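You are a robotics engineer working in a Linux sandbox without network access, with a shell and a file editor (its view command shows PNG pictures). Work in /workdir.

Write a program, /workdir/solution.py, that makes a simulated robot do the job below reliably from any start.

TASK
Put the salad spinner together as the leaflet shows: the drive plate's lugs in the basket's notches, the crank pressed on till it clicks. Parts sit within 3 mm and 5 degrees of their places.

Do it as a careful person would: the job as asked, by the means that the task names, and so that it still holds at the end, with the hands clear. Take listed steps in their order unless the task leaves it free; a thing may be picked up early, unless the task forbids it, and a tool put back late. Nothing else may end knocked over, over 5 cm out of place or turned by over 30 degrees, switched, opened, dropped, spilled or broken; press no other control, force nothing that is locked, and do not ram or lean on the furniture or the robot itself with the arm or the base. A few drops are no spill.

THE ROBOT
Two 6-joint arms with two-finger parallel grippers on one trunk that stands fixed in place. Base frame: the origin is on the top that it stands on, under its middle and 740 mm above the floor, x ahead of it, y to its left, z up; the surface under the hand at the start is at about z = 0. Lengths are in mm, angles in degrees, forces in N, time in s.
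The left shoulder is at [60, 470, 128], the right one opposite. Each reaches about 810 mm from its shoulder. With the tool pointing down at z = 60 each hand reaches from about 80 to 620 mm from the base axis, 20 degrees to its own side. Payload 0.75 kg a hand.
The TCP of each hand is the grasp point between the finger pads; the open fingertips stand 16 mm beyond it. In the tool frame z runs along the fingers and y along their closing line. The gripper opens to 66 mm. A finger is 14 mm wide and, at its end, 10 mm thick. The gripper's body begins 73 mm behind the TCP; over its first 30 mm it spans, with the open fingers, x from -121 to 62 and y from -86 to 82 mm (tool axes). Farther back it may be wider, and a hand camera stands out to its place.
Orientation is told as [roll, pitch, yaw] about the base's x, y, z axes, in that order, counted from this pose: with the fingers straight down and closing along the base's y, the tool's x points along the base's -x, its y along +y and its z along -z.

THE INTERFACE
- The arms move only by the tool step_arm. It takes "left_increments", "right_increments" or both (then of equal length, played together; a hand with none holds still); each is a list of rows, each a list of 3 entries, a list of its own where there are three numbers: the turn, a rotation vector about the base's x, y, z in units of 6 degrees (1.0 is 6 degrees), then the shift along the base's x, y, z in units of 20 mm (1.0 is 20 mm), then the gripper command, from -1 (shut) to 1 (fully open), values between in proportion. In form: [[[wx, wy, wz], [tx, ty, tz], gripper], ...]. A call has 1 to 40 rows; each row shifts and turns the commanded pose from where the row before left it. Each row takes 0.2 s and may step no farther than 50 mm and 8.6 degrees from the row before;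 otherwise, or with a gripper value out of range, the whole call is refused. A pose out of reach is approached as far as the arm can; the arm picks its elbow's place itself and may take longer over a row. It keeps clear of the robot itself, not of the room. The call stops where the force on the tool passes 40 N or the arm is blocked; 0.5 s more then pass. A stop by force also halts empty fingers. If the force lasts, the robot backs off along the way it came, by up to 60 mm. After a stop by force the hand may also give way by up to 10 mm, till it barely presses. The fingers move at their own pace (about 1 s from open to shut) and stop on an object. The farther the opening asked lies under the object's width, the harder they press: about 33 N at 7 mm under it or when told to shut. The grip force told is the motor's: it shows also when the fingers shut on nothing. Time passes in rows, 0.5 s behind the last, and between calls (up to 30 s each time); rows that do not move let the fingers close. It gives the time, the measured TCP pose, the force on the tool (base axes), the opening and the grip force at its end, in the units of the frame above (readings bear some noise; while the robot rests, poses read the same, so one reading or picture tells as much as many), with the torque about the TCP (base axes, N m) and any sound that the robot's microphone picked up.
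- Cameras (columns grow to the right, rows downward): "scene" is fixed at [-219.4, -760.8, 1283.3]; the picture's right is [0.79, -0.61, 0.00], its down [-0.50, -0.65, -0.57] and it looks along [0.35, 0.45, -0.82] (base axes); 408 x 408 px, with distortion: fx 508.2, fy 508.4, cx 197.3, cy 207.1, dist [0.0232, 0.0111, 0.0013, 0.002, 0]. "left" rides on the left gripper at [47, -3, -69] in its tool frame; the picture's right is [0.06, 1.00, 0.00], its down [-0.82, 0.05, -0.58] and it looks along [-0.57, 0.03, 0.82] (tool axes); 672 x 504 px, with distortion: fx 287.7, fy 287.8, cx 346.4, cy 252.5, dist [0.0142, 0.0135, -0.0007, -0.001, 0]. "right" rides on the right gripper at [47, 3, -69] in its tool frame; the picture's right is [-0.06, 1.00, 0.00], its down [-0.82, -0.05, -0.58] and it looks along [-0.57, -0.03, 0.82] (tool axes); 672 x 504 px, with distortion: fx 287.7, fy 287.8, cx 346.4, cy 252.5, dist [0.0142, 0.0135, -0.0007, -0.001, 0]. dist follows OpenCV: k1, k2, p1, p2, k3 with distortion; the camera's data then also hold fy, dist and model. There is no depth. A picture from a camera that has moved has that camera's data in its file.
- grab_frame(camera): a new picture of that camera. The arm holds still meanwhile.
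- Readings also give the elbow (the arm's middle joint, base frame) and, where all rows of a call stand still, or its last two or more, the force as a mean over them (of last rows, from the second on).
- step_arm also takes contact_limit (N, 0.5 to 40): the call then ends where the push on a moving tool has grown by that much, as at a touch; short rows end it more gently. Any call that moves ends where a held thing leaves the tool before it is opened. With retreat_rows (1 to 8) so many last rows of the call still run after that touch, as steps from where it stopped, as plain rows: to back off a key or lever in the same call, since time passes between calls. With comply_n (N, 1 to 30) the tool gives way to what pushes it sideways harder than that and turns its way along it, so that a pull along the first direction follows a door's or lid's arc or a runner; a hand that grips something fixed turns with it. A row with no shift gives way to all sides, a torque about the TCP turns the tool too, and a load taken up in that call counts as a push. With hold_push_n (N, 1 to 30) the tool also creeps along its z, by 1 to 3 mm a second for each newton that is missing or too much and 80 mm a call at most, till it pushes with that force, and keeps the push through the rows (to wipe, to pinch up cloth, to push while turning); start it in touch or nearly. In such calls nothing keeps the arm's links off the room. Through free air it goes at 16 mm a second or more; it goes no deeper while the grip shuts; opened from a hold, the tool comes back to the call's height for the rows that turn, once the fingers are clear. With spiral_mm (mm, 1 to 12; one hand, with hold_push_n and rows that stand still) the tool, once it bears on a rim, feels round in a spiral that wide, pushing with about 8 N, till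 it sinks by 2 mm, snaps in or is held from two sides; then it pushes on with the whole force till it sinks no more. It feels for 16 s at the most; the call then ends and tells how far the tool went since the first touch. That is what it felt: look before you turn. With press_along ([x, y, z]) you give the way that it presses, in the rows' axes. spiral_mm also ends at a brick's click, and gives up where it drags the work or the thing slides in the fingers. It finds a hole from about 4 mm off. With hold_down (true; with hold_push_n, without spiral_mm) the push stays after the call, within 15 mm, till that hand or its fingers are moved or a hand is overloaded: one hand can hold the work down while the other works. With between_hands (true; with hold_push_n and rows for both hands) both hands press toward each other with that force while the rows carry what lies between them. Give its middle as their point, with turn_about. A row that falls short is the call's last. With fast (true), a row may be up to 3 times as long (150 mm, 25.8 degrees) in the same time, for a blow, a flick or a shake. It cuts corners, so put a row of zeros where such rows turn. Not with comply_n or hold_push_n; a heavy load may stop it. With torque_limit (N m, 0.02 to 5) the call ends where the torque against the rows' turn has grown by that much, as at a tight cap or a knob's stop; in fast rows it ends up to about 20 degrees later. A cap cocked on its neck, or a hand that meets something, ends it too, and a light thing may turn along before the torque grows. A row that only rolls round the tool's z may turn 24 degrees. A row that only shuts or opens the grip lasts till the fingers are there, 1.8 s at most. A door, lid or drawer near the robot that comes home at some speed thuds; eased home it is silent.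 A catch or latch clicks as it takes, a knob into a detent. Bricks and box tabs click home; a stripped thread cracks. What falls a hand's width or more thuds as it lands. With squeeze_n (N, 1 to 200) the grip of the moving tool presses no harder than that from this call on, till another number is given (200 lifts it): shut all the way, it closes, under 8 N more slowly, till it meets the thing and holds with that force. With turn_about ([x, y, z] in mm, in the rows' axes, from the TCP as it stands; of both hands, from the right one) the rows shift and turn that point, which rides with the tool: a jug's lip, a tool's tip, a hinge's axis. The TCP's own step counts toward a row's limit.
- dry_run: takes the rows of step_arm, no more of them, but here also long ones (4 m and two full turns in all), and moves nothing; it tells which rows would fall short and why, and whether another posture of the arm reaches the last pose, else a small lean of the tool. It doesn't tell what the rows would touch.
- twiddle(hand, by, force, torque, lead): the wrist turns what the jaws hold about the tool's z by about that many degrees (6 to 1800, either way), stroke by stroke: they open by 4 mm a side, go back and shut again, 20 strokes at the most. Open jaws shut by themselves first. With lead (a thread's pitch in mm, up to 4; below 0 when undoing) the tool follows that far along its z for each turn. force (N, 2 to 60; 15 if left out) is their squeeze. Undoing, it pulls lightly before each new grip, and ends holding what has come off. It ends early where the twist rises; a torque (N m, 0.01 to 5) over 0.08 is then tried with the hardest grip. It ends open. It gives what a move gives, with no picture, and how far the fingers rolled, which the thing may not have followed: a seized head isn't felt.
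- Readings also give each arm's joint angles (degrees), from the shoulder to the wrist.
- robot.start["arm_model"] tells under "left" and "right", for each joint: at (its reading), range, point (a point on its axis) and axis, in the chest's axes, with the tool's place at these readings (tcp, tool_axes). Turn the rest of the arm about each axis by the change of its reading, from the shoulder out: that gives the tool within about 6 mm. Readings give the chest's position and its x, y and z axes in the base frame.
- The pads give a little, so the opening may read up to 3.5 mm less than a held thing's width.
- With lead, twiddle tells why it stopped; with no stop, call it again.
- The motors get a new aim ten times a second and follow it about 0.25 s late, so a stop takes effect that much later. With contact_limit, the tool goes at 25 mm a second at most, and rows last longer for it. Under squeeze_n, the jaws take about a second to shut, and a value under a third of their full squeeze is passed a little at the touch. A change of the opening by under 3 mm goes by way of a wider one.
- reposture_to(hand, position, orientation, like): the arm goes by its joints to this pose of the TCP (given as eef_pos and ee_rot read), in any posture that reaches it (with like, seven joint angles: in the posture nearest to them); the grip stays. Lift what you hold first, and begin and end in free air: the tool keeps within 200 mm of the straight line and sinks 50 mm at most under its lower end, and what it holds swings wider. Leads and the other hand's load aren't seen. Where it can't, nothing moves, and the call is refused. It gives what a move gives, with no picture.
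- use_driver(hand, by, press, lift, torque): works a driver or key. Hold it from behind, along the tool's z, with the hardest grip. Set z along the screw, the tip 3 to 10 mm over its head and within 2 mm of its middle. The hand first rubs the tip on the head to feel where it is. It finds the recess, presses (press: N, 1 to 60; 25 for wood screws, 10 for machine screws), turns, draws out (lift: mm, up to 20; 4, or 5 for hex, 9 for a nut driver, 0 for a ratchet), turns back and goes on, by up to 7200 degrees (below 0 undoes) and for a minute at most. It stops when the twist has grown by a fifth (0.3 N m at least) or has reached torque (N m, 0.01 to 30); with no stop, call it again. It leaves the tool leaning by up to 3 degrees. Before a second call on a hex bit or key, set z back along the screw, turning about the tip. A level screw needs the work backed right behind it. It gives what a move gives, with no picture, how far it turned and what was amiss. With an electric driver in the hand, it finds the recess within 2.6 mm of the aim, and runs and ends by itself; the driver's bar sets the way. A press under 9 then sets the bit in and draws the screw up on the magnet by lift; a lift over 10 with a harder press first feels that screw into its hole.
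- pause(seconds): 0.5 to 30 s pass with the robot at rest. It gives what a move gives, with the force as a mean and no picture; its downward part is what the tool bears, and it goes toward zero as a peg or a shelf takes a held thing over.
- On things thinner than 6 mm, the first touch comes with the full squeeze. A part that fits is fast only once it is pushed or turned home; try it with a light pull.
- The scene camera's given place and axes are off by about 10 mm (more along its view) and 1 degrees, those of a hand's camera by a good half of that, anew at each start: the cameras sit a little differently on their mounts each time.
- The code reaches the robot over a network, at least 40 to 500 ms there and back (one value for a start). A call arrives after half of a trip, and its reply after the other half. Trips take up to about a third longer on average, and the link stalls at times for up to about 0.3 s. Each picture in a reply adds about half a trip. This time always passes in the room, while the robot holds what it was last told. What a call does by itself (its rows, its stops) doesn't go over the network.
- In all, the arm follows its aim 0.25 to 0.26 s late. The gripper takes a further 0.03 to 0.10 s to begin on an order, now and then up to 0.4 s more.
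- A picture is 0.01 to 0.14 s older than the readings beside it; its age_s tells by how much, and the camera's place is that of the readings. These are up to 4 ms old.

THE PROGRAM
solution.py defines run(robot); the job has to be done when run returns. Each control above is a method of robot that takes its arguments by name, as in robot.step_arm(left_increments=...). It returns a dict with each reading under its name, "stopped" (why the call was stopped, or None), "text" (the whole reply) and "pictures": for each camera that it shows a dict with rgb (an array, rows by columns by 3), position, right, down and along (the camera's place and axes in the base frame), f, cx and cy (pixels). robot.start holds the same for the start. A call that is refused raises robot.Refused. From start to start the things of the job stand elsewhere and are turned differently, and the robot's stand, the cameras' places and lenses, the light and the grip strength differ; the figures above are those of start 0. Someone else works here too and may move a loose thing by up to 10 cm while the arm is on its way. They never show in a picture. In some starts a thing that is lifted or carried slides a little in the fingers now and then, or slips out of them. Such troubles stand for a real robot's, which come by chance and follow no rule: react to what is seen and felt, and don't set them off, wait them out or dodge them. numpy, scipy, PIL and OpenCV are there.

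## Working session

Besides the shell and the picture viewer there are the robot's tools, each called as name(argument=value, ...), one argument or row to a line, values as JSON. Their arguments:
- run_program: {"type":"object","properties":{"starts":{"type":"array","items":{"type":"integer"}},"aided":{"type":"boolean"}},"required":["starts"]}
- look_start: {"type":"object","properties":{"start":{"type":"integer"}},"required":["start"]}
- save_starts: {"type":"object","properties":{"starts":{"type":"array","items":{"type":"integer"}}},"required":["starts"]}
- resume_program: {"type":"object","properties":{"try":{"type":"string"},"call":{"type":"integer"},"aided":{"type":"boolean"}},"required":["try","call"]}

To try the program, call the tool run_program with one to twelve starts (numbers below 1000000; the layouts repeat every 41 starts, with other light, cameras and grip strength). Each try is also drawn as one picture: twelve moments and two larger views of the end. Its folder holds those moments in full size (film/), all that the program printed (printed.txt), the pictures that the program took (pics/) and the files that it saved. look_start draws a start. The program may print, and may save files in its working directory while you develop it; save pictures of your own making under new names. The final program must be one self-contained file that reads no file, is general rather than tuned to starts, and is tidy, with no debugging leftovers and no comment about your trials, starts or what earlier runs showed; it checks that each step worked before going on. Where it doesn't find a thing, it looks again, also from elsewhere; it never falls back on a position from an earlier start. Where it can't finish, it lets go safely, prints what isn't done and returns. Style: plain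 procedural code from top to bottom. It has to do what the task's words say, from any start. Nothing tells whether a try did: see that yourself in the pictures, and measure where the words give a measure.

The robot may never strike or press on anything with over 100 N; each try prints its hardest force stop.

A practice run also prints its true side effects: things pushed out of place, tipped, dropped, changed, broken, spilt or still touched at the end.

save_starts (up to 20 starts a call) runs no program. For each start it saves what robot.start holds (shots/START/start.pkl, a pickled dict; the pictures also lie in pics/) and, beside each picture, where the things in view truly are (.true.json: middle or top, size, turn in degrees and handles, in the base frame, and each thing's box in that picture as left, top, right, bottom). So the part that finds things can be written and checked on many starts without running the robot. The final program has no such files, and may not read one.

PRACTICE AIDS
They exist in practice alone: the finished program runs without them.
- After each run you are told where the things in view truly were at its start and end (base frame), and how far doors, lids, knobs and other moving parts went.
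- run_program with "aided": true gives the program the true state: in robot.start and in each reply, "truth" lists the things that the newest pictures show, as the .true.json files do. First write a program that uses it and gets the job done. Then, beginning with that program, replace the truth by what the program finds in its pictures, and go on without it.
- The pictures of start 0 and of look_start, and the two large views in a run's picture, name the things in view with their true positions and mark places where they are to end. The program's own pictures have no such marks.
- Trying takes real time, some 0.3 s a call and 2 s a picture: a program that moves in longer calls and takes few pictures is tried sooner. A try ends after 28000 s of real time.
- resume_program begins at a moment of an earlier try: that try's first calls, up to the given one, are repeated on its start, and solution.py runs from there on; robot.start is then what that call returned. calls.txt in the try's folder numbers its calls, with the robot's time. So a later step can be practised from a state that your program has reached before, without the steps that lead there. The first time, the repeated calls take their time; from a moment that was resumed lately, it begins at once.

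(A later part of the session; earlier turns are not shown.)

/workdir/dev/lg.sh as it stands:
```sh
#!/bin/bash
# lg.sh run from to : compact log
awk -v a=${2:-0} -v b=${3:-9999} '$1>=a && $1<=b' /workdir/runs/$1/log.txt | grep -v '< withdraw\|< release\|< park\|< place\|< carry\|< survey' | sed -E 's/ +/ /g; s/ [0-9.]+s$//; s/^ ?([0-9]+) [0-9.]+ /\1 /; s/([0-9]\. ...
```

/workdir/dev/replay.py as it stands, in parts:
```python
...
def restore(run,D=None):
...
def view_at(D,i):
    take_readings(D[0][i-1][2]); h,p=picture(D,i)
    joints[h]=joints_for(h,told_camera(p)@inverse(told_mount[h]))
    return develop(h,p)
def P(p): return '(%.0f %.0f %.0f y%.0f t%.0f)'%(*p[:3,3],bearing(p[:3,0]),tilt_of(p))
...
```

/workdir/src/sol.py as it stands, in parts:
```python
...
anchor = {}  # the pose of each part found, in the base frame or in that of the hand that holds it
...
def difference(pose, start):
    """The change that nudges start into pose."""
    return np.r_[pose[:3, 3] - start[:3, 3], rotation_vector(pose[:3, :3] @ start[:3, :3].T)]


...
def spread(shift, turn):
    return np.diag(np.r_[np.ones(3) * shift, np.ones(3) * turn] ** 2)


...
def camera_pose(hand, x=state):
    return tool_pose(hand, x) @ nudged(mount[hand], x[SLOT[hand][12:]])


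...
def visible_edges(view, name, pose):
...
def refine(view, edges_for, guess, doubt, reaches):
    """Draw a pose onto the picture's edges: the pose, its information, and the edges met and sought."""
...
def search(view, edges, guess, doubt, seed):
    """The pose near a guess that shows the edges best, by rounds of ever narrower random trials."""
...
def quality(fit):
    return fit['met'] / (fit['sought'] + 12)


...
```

```bash
cd /workdir; cat > dev/story.sh <<'E'
#!/bin/bash
# story.sh RUN [from]: plans, stops and outcomes only
awk -v a=${2:-0} '$1>=a' /workdir/runs/$1/log.txt | grep "PROVOKED\|STOPPED\|plan_for\|< locate\|close_in False\|is_seated" | sed -E 's/ +/ /g; s/^ ?([0-9]+) [0-9.]+ /\1 /; s/ seat \([^)]*\)//; s/ below TRUE\([^)]*\)//; s/ cpu [0-9.]+//; s/< plan_for PLAN //; s/side=0.0 //; s/< is_seated //; s/\.0 / /g' | cut -c1-150
E
chmod +x dev/story.sh; for r in 29 30 32; do echo == $r; n=$(grep "PROVOKED" runs/028_start$r/log.txt | head -1 | awk '{print $1}'); dev/story.sh 028_start$r $n | head -32; done
```

```text
== 29
149 PROVOKED DROP crank
150 . left 2 [310.1 172.3 181.8] F [0.8 0.5 0. ] gap 0 STOPPED the held thing left the tool 
161 < locate True
161 False crank (483.6 96.9 8.6 y171.7 t89.0) TRUE(472 101 0 y34 t90)
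161 cost=30.6 hand=left tilt=14 heading=351 last_heading=270 goal (306.6 233 4 y0 t0.0) stance 90
182 False crank (289.7 235.5 19.8 y89.7 t89.0) TRUE(283 250 8 y-55 t90)
182 cost=11.7 hand=left tilt=38 heading=359.8 last_heading=359.8 goal (290.5 235.5 9 y89.8 t0.0) stance 18
187 < close_in False
195 < locate True
195 False crank (291.7 235.7 16 y79.7 t71.1) TRUE(283 250 8 y-55 t90)
195 cost=2.7 hand=left tilt=22 heading=352.1 last_heading=352.1 goal (293.8 234.9 9 y82.1 t0.0) stance 18
198 < close_in False
203 False crank (288.2 236.5 15.9 y88.7 t86.8) TRUE(283 250 8 y-55 t90)
203 cost=11.1 hand=left tilt=38 heading=359.1 last_heading=359.1 goal (289.1 236.4 9 y89.1 t0.0) stance 18
208 < close_in False
216 < locate True
216 False crank (292 235.4 15.3 y80.2 t70.5) TRUE(283 250 8 y-55 t90)
216 cost=2.7 hand=left tilt=22 heading=352.5 last_heading=352.5 goal (294.1 234.6 9 y82.5 t0.0) stance 18
219 < close_in False
224 False crank (288.7 236.8 17.2 y88.1 t87.4) TRUE(283 250 8 y-55 t90)
224 cost=11.2 hand=left tilt=38 heading=358.8 last_heading=358.8 goal (289.6 236.6 9 y88.8 t0.0) stance 18
230 < close_in False
238 < locate True
238 False crank (291.9 235.5 16 y79.5 t70.2) TRUE(283 250 8 y-55 t90)
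238 cost=2.6 hand=left tilt=22 heading=352 last_heading=352 goal (294 234.6 9 y82 t0.0) stance 18
241 < close_in False
246 False crank (288.8 236.8 17.1 y88.4 t87.5) TRUE(283 250 8 y-55 t90)
246 cost=11.2 hand=left tilt=38 heading=358.9 last_heading=358.9 goal (289.7 236.7 9 y88.9 t0.0) stance 18
251 < close_in False
259 < locate True
259 False crank (292 235.3 15.6 y80.4 t70.4) TRUE(283 250 8 y-55 t90)
259 cost=2.7 hand=left tilt=22 heading=352.7 last_heading=352.7 goal (294.1 234.5 9 y82.7 t0.0) stance 18
== 30
184 PROVOKED DROP crank
185 . left 1 [360.6 160.1 181.1] F [ 0.1 0.8 -0.4] gap 0.1 STOPPED the held thing left the tool 
191 < locate True
191 False crank (409.2 99.6 1.5 y130.5 t6.6) TRUE(407 95 -1 y40 t7)
191 cost=7.1 hand=left tilt=22 heading=250.5 last_heading=271.9 to_seat=1 goal (305.7 15.3 120.4 y1.9 t0.0) stance 0
204 PROVOKED DROP crank
205 . left 3 [408.2 97.4 115.3] F [-3.5 1.5 -5.9] gap 0 STOPPED the held thing left the tool 
211 < locate True
211 False crank (422.5 37.4 16.8 y138.4 t101.8) TRUE(410 41 0 y-11 t90)
211 cost=65.6 hand=left tilt=6 heading=329.6 last_heading=315 goal (305.9 294.1 4 y0 t0.0) stance 90
236 < locate True
236 False crank (399 47.4 26.3 y140.8 t164.4) TRUE(439 4 -17 y46 t164)
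236 cost=131.2 hand=left tilt=30 heading=210.4 last_heading=345 goal (306 214.1 23 y0 t0.0) stance 180
== 32
121 PROVOKED DROP crank
122 . left 3 [312.5 118.3 176.2] F [-1. 1.2 -1.6] gap 0.3 STOPPED the held thing left the tool 
128 < locate True
128 False crank (284.4 86.2 0.4 y19.3 t34.9) TRUE(288 98 0 y-114 t90)
128 cost=65 hand=left tilt=62 heading=304.3 last_heading=226.8 to_seat=1 goal (334.8 6.7 120.5 y1.8 t0.0) stance 0
132 < close_in False
135 False crank (283 93 13.2 y24.7 t92.5) TRUE(288 98 0 y-114 t90)
135 cost=150.6 hand=left tilt=22 heading=84.2 last_heading=0 goal (232.8 179 4 y0 t0.0) stance 90
```

```bash
cd /workdir; dev/lg.sh 028_start29 180 204 | grep "SEE\|not " | cut -c1-170; python3 dev/rl.py /tmp/a.png 4 028_start29:182:crank 028_start29:185:crank 028_start29:187:crank 028_start29:193:crank 028_start29:195:crank 028_start29:198:crank 028_start29:203:crank 028_start29:206:crank
```

```text
181 not right crank track 0.00/0 TRUE(283 250 8 y-55 t90)
182 SEE left crank track 0.69/75 miss [ 0. -0.2 -1.2 -0.8 -1.1 -0.6] chi 0 (289.7 235.5 19.8 y89.7 t89.0) TRUE(283 250 8 y-55 t90)
185 SEE left crank track 0.83/99 miss [-1.3 1.4 -2.2 -0.3 -1.3 -0.2] chi 3 (289.4 236.2 19.9 y89.4 t88.5) TRUE(283 250 8 y-55 t90)
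187 not left crank track 0.51/77 detect 0.51/81 TRUE(283 250 8 y-55 t90)
193 SEE left crank detect 0.86/98 (291.9 235.4 12.8 y82.1 t68.7) TRUE(283 250 8 y-55 t90)
195 SEE left crank track 0.56/97 miss [-0.2 0.4 4.3 -3. 4. -2.7] chi 7 (291.7 235.7 16.0 y79.7 t71.1) TRUE(283 250 8 y-55 t90)
198 SEE left crank track 0.78/99 miss [-3.6 0.7 -0.3 10.5 15.4 0.4] chi 117 (288.1 236.4 15.6 y88.8 t86.5) TRUE(283 250 8 y-55 t90)
202 not right crank track 0.00/0 TRUE(283 250 8 y-55 t90)
203 SEE left crank track 0.78/98 miss [ 0.4 0.3 0.9 -1.5 0.8 0.8] chi 1 (288.2 236.5 15.9 y88.7 t86.8) TRUE(283 250 8 y-55 t90)
```

View /tmp/a.png

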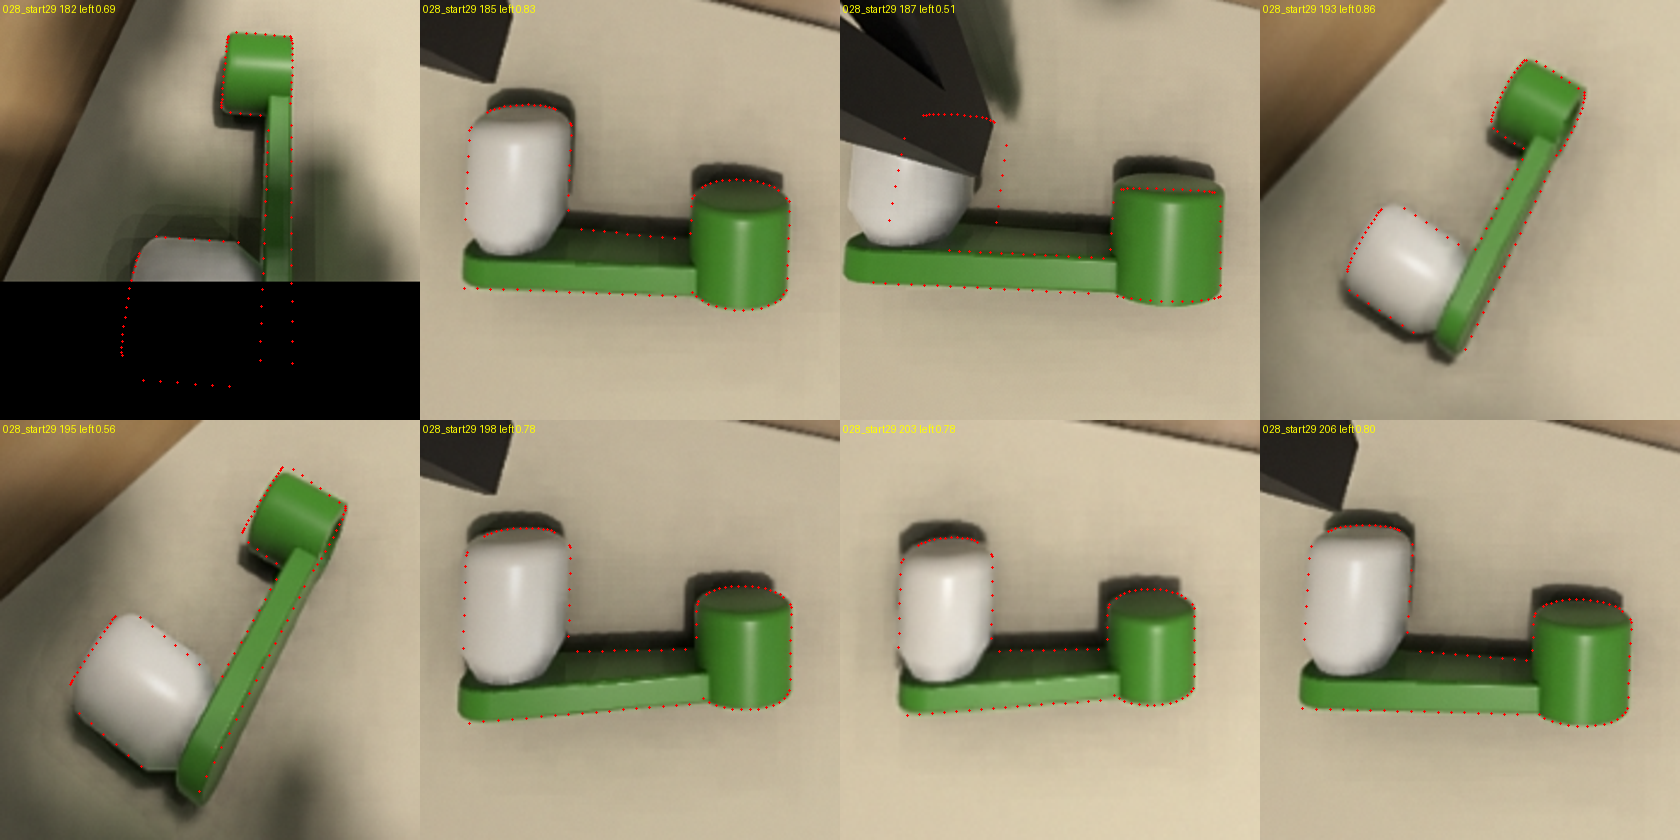

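```bash
cd /workdir; cat > dev/t_tight.py <<'E'
import sys; sys.path.insert(0,'dev')
from replay import *
ims=[]
for run in sys.argv[1:]:
    D=restore(run); L=open(f'runs/{run}/log.txt').read().splitlines(); seen=0
    for n,h,name,guess,pose,q in D[1]:
        if name!='crank' or guess is None or q>.66 or n<100: continue
        v=view_at(D,n); anchor['crank']=camera_pose(h)@guess
        e=visible_edges(v,name,guess)
        if len(e)<40: continue
        l=[x for x in L if x.split()[0]==str(n) and 'crank track' in x][0]
        out=[]
        for s,reaches in ((1.2,(7,5,3,2.5)),(.5,(7,5,3,2.5)),(.25,(7,5,3,2.5))):
            f=refine(v,lambda p:visible_edges(v,name,p),guess,spread(1.5*s+.5,s),reaches)
            d=difference(f['pose'],guess); out.append('%.2f (%.0f mm %.0f deg)'%(quality(f),np.linalg.norm(d[:3]),np.linalg.norm(d[3:])))
        d=difference(pose,guess)
        print(run[4:],n,l.split()[2],'%.2f/%d (%.0f %.0f)'%(q,len(e),np.linalg.norm(d[:3]),np.linalg.norm(d[3:])),'|',' '.join(out),P(anchor['crank']),re.search(r'TRUE\(.*\)',l).group(0))
        seen+=1
        if seen>11: break
E
python3 dev/t_tight.py 028_start29 028_start28 028_start31 028_start30 027_start23
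```

```text
start29 187 not 0.51/75 (3 18) | 0.76 (2 mm 1 deg) 0.71 (1 mm 0 deg) 0.67 (1 mm 0 deg) (289 236 20 y90 t89) TRUE(283 250 8 y-55 t90)
start29 195 SEE 0.56/97 (4 6) | 0.54 (2 mm 3 deg) 0.48 (1 mm 1 deg) 0.42 (1 mm 0 deg) (292 235 13 y89 t69) TRUE(283 250 8 y-55 t90)
start29 208 not 0.55/75 (4 15) | 0.69 (1 mm 2 deg) 0.68 (0 mm 0 deg) 0.69 (0 mm 0 deg) (289 237 16 y90 t87) TRUE(283 250 8 y-55 t90)
start29 216 SEE 0.55/97 (4 5) | 0.54 (2 mm 3 deg) 0.39 (1 mm 1 deg) 0.36 (1 mm 0 deg) (292 235 12 y89 t68) TRUE(283 250 8 y-55 t90)
start29 230 not 0.49/73 (4 17) | 0.73 (0 mm 2 deg) 0.69 (0 mm 0 deg) 0.67 (0 mm 0 deg) (289 237 17 y90 t88) TRUE(283 250 8 y-55 t90)
start29 238 SEE 0.55/97 (4 5) | 0.52 (2 mm 2 deg) 0.45 (2 mm 1 deg) 0.42 (2 mm 0 deg) (292 235 13 y88 t67) TRUE(283 250 8 y-55 t90)
start29 251 not 0.49/73 (4 15) | 0.74 (1 mm 1 deg) 0.69 (1 mm 0 deg) 0.66 (1 mm 0 deg) (289 237 17 y90 t88) TRUE(283 250 8 y-55 t90)
start29 259 SEE 0.52/97 (5 6) | 0.50 (2 mm 2 deg) 0.43 (2 mm 1 deg) 0.44 (2 mm 0 deg) (292 235 12 y89 t67) TRUE(283 250 8 y-55 t90)
start29 272 not 0.55/73 (4 15) | 0.73 (1 mm 2 deg) 0.61 (0 mm 0 deg) 0.58 (0 mm 0 deg) (288 237 16 y90 t87) TRUE(283 250 8 y-55 t90)
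start29 280 SEE 0.54/97 (4 5) | 0.50 (2 mm 2 deg) 0.42 (2 mm 1 deg) 0.42 (1 mm 0 deg) (292 235 12 y88 t67) TRUE(283 250 8 y-55 t90)
start29 293 not 0.56/74 (3 15) | 0.65 (1 mm 2 deg) 0.61 (0 mm 0 deg) 0.63 (0 mm 0 deg) (289 237 17 y90 t87) TRUE(283 250 8 y-55 t90)
start29 301 SEE 0.53/97 (3 5) | 0.53 (1 mm 3 deg) 0.41 (1 mm 1 deg) 0.38 (1 mm 0 deg) (292 235 13 y89 t68) TRUE(283 250 8 y-55 t90)
start28 125 not 0.15/84 (15 21) | 0.04 (3 mm 1 deg) 0.01 (0 mm 0 deg) 0.01 (0 mm 0 deg) (288 391 8 y17 t1) TRUE(233 346 8 y-81 t0)
start28 138 SEE 0.63/91 (0 1) | 0.63 (0 mm 1 deg) 0.61 (0 mm 0 deg) 0.59 (0 mm 0 deg) (230 355 7 y13 t1) TRUE(229 353 8 y-77 t0)
start28 156 SEE 0.62/95 (11 15) | 0.62 (8 mm 2 deg) 0.41 (7 mm 1 deg) 0.20 (5 mm 0 deg) (137 191 7 y12 t95) TRUE(162 236 -1 y168 t92)
start28 160 SEE 0.54/102 (11 12) | 0.11 (4 mm 1 deg) 0.10 (4 mm 0 deg) 0.10 (4 mm 0 deg) (131 181 4 y3 t86) TRUE(162 236 -1 y168 t92)
start28 162 SEE 0.59/102 (3 5) | 0.60 (1 mm 3 deg) 0.54 (0 mm 2 deg) 0.34 (1 mm 1 deg) (136 188 12 y7 t82) TRUE(162 236 -1 y168 t92)
start28 165 SEE 0.52/100 (2 4) | 0.53 (1 mm 2 deg) 0.55 (0 mm 1 deg) 0.48 (1 mm 1 deg) (136 188 11 y8 t82) TRUE(162 236 -1 y168 t92)
start28 186 SEE 0.60/71 (2 8) | 0.72 (1 mm 2 deg) 0.71 (1 mm 1 deg) 0.66 (1 mm 0 deg) (124 259 12 y-92 t90) TRUE(118 248 0 y-129 t90)
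start28 189 SEE 0.65/63 (0 4) | 0.62 (1 mm 3 deg) 0.66 (1 mm 0 deg) 0.65 (1 mm 0 deg) (124 259 37 y-92 t92) TRUE(156 253 25 y144 t90)
start28 232 SEE 0.64/44 (1 0) | 0.64 (1 mm 0 deg) 0.64 (1 mm 0 deg) 0.64 (1 mm 0 deg) (190 191 49 y119 t90) TRUE(132 220 36 y-121 t95)
start28 245 SEE 0.66/77 (1 6) | 0.65 (1 mm 2 deg) 0.64 (1 mm 1 deg) 0.63 (1 mm 0 deg) (190 195 24 y123 t104) TRUE(151 236 -3 y-172 t103)
start28 255 SEE 0.57/75 (1 3) | 0.57 (1 mm 1 deg) 0.61 (1 mm 0 deg) 0.56 (1 mm 0 deg) (190 196 26 y124 t109) TRUE(151 236 -3 y-172 t103)
start28 258 not 0.60/66 (2 10) | 0.55 (0 mm 2 deg) 0.49 (0 mm 1 deg) 0.42 (0 mm 0 deg) (190 196 25 y124 t109) TRUE(151 236 -3 y-172 t103)
start31 140 SEE 0.65/85 (1 6) | 0.68 (1 mm 3 deg) 0.60 (2 mm 1 deg) 0.55 (2 mm 0 deg) (282 434 8 y-117 t4) TRUE(280 435 8 y154 t0)
start31 144 SEE 0.52/82 (1 4) | 0.66 (1 mm 2 deg) 0.61 (1 mm 1 deg) 0.59 (1 mm 0 deg) (282 435 8 y-116 t3) TRUE(280 435 8 y154 t0)
start31 147 SEE 0.53/71 (1 2) | 0.56 (1 mm 1 deg) 0.62 (2 mm 1 deg) 0.56 (1 mm 0 deg) (283 434 33 y-115 t3) TRUE(281 433 33 y153 t1)
start31 149 SEE 0.51/66 (1 2) | 0.53 (0 mm 1 deg) 0.48 (0 mm 0 deg) 0.54 (0 mm 0 deg) (304 183 150 y-162 t1) TRUE(303 183 148 y106 t3)
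start31 193 not 0.47/68 (2 9) | 0.60 (1 mm 1 deg) 0.53 (1 mm 1 deg) 0.49 (1 mm 0 deg) (302 297 21 y-132 t94) TRUE(290 290 8 y-168 t90)
start31 206 SEE 0.64/77 (2 4) | 0.54 (1 mm 3 deg) 0.45 (1 mm 0 deg) 0.48 (1 mm 0 deg) (302 297 20 y-132 t95) TRUE(290 290 8 y-168 t90)
start31 210 not 0.40/68 (1 7) | 0.46 (1 mm 2 deg) 0.47 (1 mm 1 deg) 0.38 (1 mm 0 deg) (302 297 21 y-132 t96) TRUE(290 290 8 y-168 t90)
start31 213 SEE 0.62/64 (7 4) | 0.17 (3 mm 2 deg) 0.12 (3 mm 1 deg) 0.13 (2 mm 0 deg) (299 298 45 y-132 t97) TRUE(282 238 30 y-36 t97)
start31 215 SEE 0.57/50 (1 2) | 0.56 (1 mm 2 deg) 0.60 (1 mm 1 deg) 0.49 (1 mm 0 deg) (325 298 47 y150 t89) TRUE(310 276 34 y47 t85)
start31 232 SEE 0.64/75 (0 2) | 0.64 (0 mm 2 deg) 0.60 (0 mm 1 deg) 0.55 (0 mm 0 deg) (326 294 21 y151 t92) TRUE(316 300 8 y112 t90)
start31 320 not 0.62/76 (3 14) | 0.57 (2 mm 1 deg) 0.57 (1 mm 1 deg) 0.50 (1 mm 0 deg) (308 294 21 y-136 t89) TRUE(295 288 8 y-170 t90)
start31 333 SEE 0.62/74 (1 3) | 0.62 (1 mm 2 deg) 0.57 (1 mm 1 deg) 0.55 (1 mm 0 deg) (308 295 21 y-136 t95) TRUE(295 288 8 y-170 t90)
start30 211 SEE 0.63/93 (8 6) | 0.54 (5 mm 2 deg) 0.40 (2 mm 0 deg) 0.39 (1 mm 0 deg) (424 35 11 y135 t99) TRUE(410 41 0 y-11 t90)
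start30 221 SEE 0.56/79 (0 1) | 0.52 (0 mm 0 deg) 0.54 (0 mm 0 deg) 0.51 (0 mm 0 deg) (424 37 16 y135 t101) TRUE(410 41 0 y-11 t90)
start30 224 SEE 0.59/54 (5 16) | 0.07 (0 mm 1 deg) 0.07 (0 mm 0 deg) 0.09 (1 mm 0 deg) (436 43 38 y135 t101) TRUE(401 90 18 y-130 t100)Traceback (most recent call last):
  File "/workdir/dev/t_tight.py", line 8, in <module>
    v=view_at(D,n); anchor['crank']=camera_pose(h)@guess
  File "/workdir/dev/replay.py", line 18, in view_at
    take_readings(D[0][i-1][2]); h,p=picture(D,i)
    ~~~~~~~~~~~~~^^^^^^^^^^^^^^
  File "/workdir/src/sol.py", line 1043, in take_readings
    roll, pitch, yaw = reply[hand + '_ee_rot']
                       ~~~~~^^^^^^^^^^^^^^^^^^
KeyError: 'left_ee_rot'
```

```bash
cd /workdir; for r in 28 31; do echo == $r; dev/story.sh 028_start$r 150 | grep -v "locate" | cut -c1-125 | awk '/^[0-9]+ (False|True)/{printf "\n%s", $0; next} {sub(/^[0-9]+ /,""); gsub(/hand=|heading=|last_|goal |y0 t0.0|cost=/,""); printf " | %s", substr($0,1,70)}' | sed 's/False crank //'; echo; done
```

```text
== 28

156 (131 181.4 4.4 y7.3 t85.5) TRUE(162 236 -1 y168 t92) | 30.6 left tilt=-2 2.7 270 (138.9 255.8 4 ) stance 90
178 (124.9 258.9 14.8 y-91.2 t92.2) TRUE(118 248 0 y-129 t90) | 19.4 left tilt=38 -1.3 -1.3 (125.4 258.9 9 y-91.3 t0.0) stance 18
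198 (119.6 263.4 0.7 y-94.8 t1.8) TRUE(118 265 0 y173 t0) | 5.8 left tilt=14 205.2 256.5 to_seat=1 (279.2 12.7 120.4 y1.5 t0.0) st | PROVOKED DROP crank | . left 14 [184.2 160.2 116.9] F [ 1.4 -4.8 -4.6] gap 0.1 STOPPED the h
219 (139.6 81.4 8.7 y104.2 t91.5) TRUE(135 93 0 y58 t90) | 28 left tilt=14 281.2 300 (178.7 186.5 4 ) stance 90
239 (189.1 194.7 19.6 y130.4 t92.1) TRUE(151 236 -3 y-172 t103) | 14.8 left tilt=46 218.1 218.1 (189 193.9 9 y128.1 t0.0) stance 18 | < close_in False
250 (189.2 195.4 26.2 y130.9 t108.8) TRUE(151 236 -3 y-172 t103) | 25.1 left tilt=14 304.5 300 (178.7 186.5 4 ) stance 90 | < close_in False
265 (188.9 196.5 24.3 y131.7 t104.8) TRUE(151 236 -3 y-172 t103) | 24.5 left tilt=14 304.6 300 (178.7 186.5 4 ) stance 90 | . left 17 [177.3 182.7 80.6] F [-0.5 2.7 -0.2] gap 0 STOPPED stopped i
283 (201.3 202.4 3.6 y159 t30.1) TRUE(150 225 -3 y-141 t101) | 1.7 left tilt=22 234 256.4 to_seat=1 (279.2 12.8 120.3 y1.4 t0.0) stan | < close_in False
294 (202.1 212.1 24.3 y167 t103.7) TRUE(150 225 -3 y-141 t101) | 25.7 left tilt=14 339.7 300 (178.7 186.5 4 ) stance 90
314 (191.5 194.1 23 y129 t103.2) TRUE(152 233 -3 y-170 t103) | 24.2 left tilt=14 304.8 300 (178.7 186.5 4 ) stance 90
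334 (188.7 194 22.8 y128.7 t102.5) TRUE(152 234 -3 y-174 t102) | 24 left tilt=14 304 300 (178.7 186.4 4 ) stance 90
356 (189.9 194.3 22.6 y129.2 t103.3) TRUE(152 234 -3 y-172 t102) | 24.3 left tilt=14 304.3 300 (178.8 186.4 4 ) stance 90
378 (190.2 194.3 22.9 y129.9 t103.1) TRUE(152 234 -3 y-172 t102) | 24.2 left tilt=14 305.1 300 (178.8 186.3 4 ) stance 90
400 (188.4 192.7 19.5 y126.1 t79.8) TRUE(152 234 -3 y-173 t103) | 11 left tilt=38 214.9 214.9 (187.4 191.7 9 y124.9 t0.0) stance 18 | < close_in False
408 (188.5 192.9 24.3 y131.9 t101.2) TRUE(152 234 -3 y-173 t103) | 22.9 left tilt=46 219.1 219.1 (189 192.5 9 y129.1 t0.0) stance 18
430 (192.2 197.1 7.5 y129.2 t1.7) TRUE(188 197 8 y37 t0) | 0.6 left tilt=14 324.2 331.4 to_seat=1 (279.5 12.7 120.1 y1.4 t0.0) st | PROVOKED DROP crank | . left 6 [200.7 168.3 100.9] F [ 1.2 -3.5 -5.3] gap 0 STOPPED the held
451 (207 145.9 21.7 y-176.9 t105.6) TRUE(151 144 -3 y-52 t102) | 29.4 left tilt=-2 9.8 300 (278.8 293.2 4 ) stance 90
473 (269.8 287.9 20.3 y121.8 t97.0) TRUE(259 294 8 y-26 t90) | 15.8 left tilt=46 391.3 391.3 (269.9 288.1 9 y121.3 t0.0) stance 18
494 (267.1 286.9 7.3 y119.8 t1.4) TRUE(265 285 8 y31 t0) | 0.3 left tilt=14 299.8 301.4 to_seat=1 (279.4 12.8 120.1 y1.4 t0.0) st
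528 True crank (279.4 13.6 120.6 y122 t0.2) TRUE(274 12 121 y32 t0)
== 31
 | PROVOKED DROP crank | . left 2 [308.6 135.9 177.1] F [-2.3 4. 0.2] gap 0 STOPPED the held th
157 (414.7 88.8 7 y150 t79.9) TRUE(405 103 0 y109 t90) | 42.9 left tilt=14 247.8 315 (317 285.1 4 ) stance 90 | < close_in False
165 (415.1 93.8 14.3 y145 t91.7) TRUE(405 103 0 y109 t90) | 50.9 left tilt=22 248.2 315 (317 285.1 4 ) stance 90
185 (303 296.3 19.4 y-133.8 t92.3) TRUE(290 290 8 y-168 t90) | 23.4 left tilt=-2 47.4 330 (317.2 285 4 ) stance 90 | < close_in False
200 (302.8 295.8 17.9 y-135 t93.7) TRUE(290 290 8 y-168 t90) | 23.7 left tilt=-2 47.4 330 (317.2 284.9 4 ) stance 90
222 (325 294.1 18.9 y151.3 t91.5) TRUE(316 302 8 y116 t90) | 13.4 left tilt=46 241.3 241.3 (324.8 293.6 9 y151.3 t0.0) stance 18
247 (327.4 297.7 7.9 y150.9 t1.7) TRUE(325 297 8 y58 t0) | 0.3 left tilt=14 330.9 333.7 to_seat=1 (316.9 6.7 121 y3.7 t0.0) stanc | PROVOKED DROP crank | . left 4 [318.8 77.9 180.5] F [-4.3 9.1 -3. ] gap 0 STOPPED the held t
273 (361.6 150.2 8.4 y-169.8 t1.3) TRUE(358 150 8 y99 t0) | 2.2 left tilt=22 -94.8 273.7 to_seat=1 (316.8 6.9 121 y3.7 t0.0) stanc | PROVOKED DROP crank | . left 12 [360.3 149.8 182.6] F [ 0.9 -1. -5.2] gap 0 STOPPED the held
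294 (447.9 119.8 13.2 y-179.3 t92.8) TRUE(434 120 0 y144 t90) | 40.4 left tilt=14 -72.4 315 (317.2 284.8 4 ) stance 90
315 (308.5 294.3 19.7 y-138.1 t92.5) TRUE(295 288 8 y-170 t90) | 22.7 left tilt=38 -47.6 -47.6 (308.8 293.8 9 y-137.6 t0.0) stance 18 | < close_in False
328 (309.2 293.4 17.8 y-139 t94.0) TRUE(295 288 8 y-170 t90) | 23.3 left tilt=6 43.4 330 (317.2 284.8 4 ) stance 90
348 (324.6 294.3 19.6 y153.4 t85.1) TRUE(316 303 8 y116 t90) | 10.7 left tilt=38 242.6 242.6 (324.3 293.2 9 y152.6 t0.0) stance 18 | < close_in False
361 (326.1 292.8 16.6 y166 t85.1) TRUE(316 303 8 y116 t90) | 12.1 left tilt=38 252.6 252.6 (326.5 291.4 9 y162.6 t0.0) stance 18
385 (328.3 295.7 8.5 y150.7 t2.9) TRUE(326 296 8 y59 t0) | 0.3 left tilt=14 330.7 333.7 to_seat=1 (316.9 6.7 121.3 y3.7 t0.0) sta
419 True crank (317.1 6.3 121.1 y151.1 t0.5) TRUE(314 7 121 y61 t0)
```

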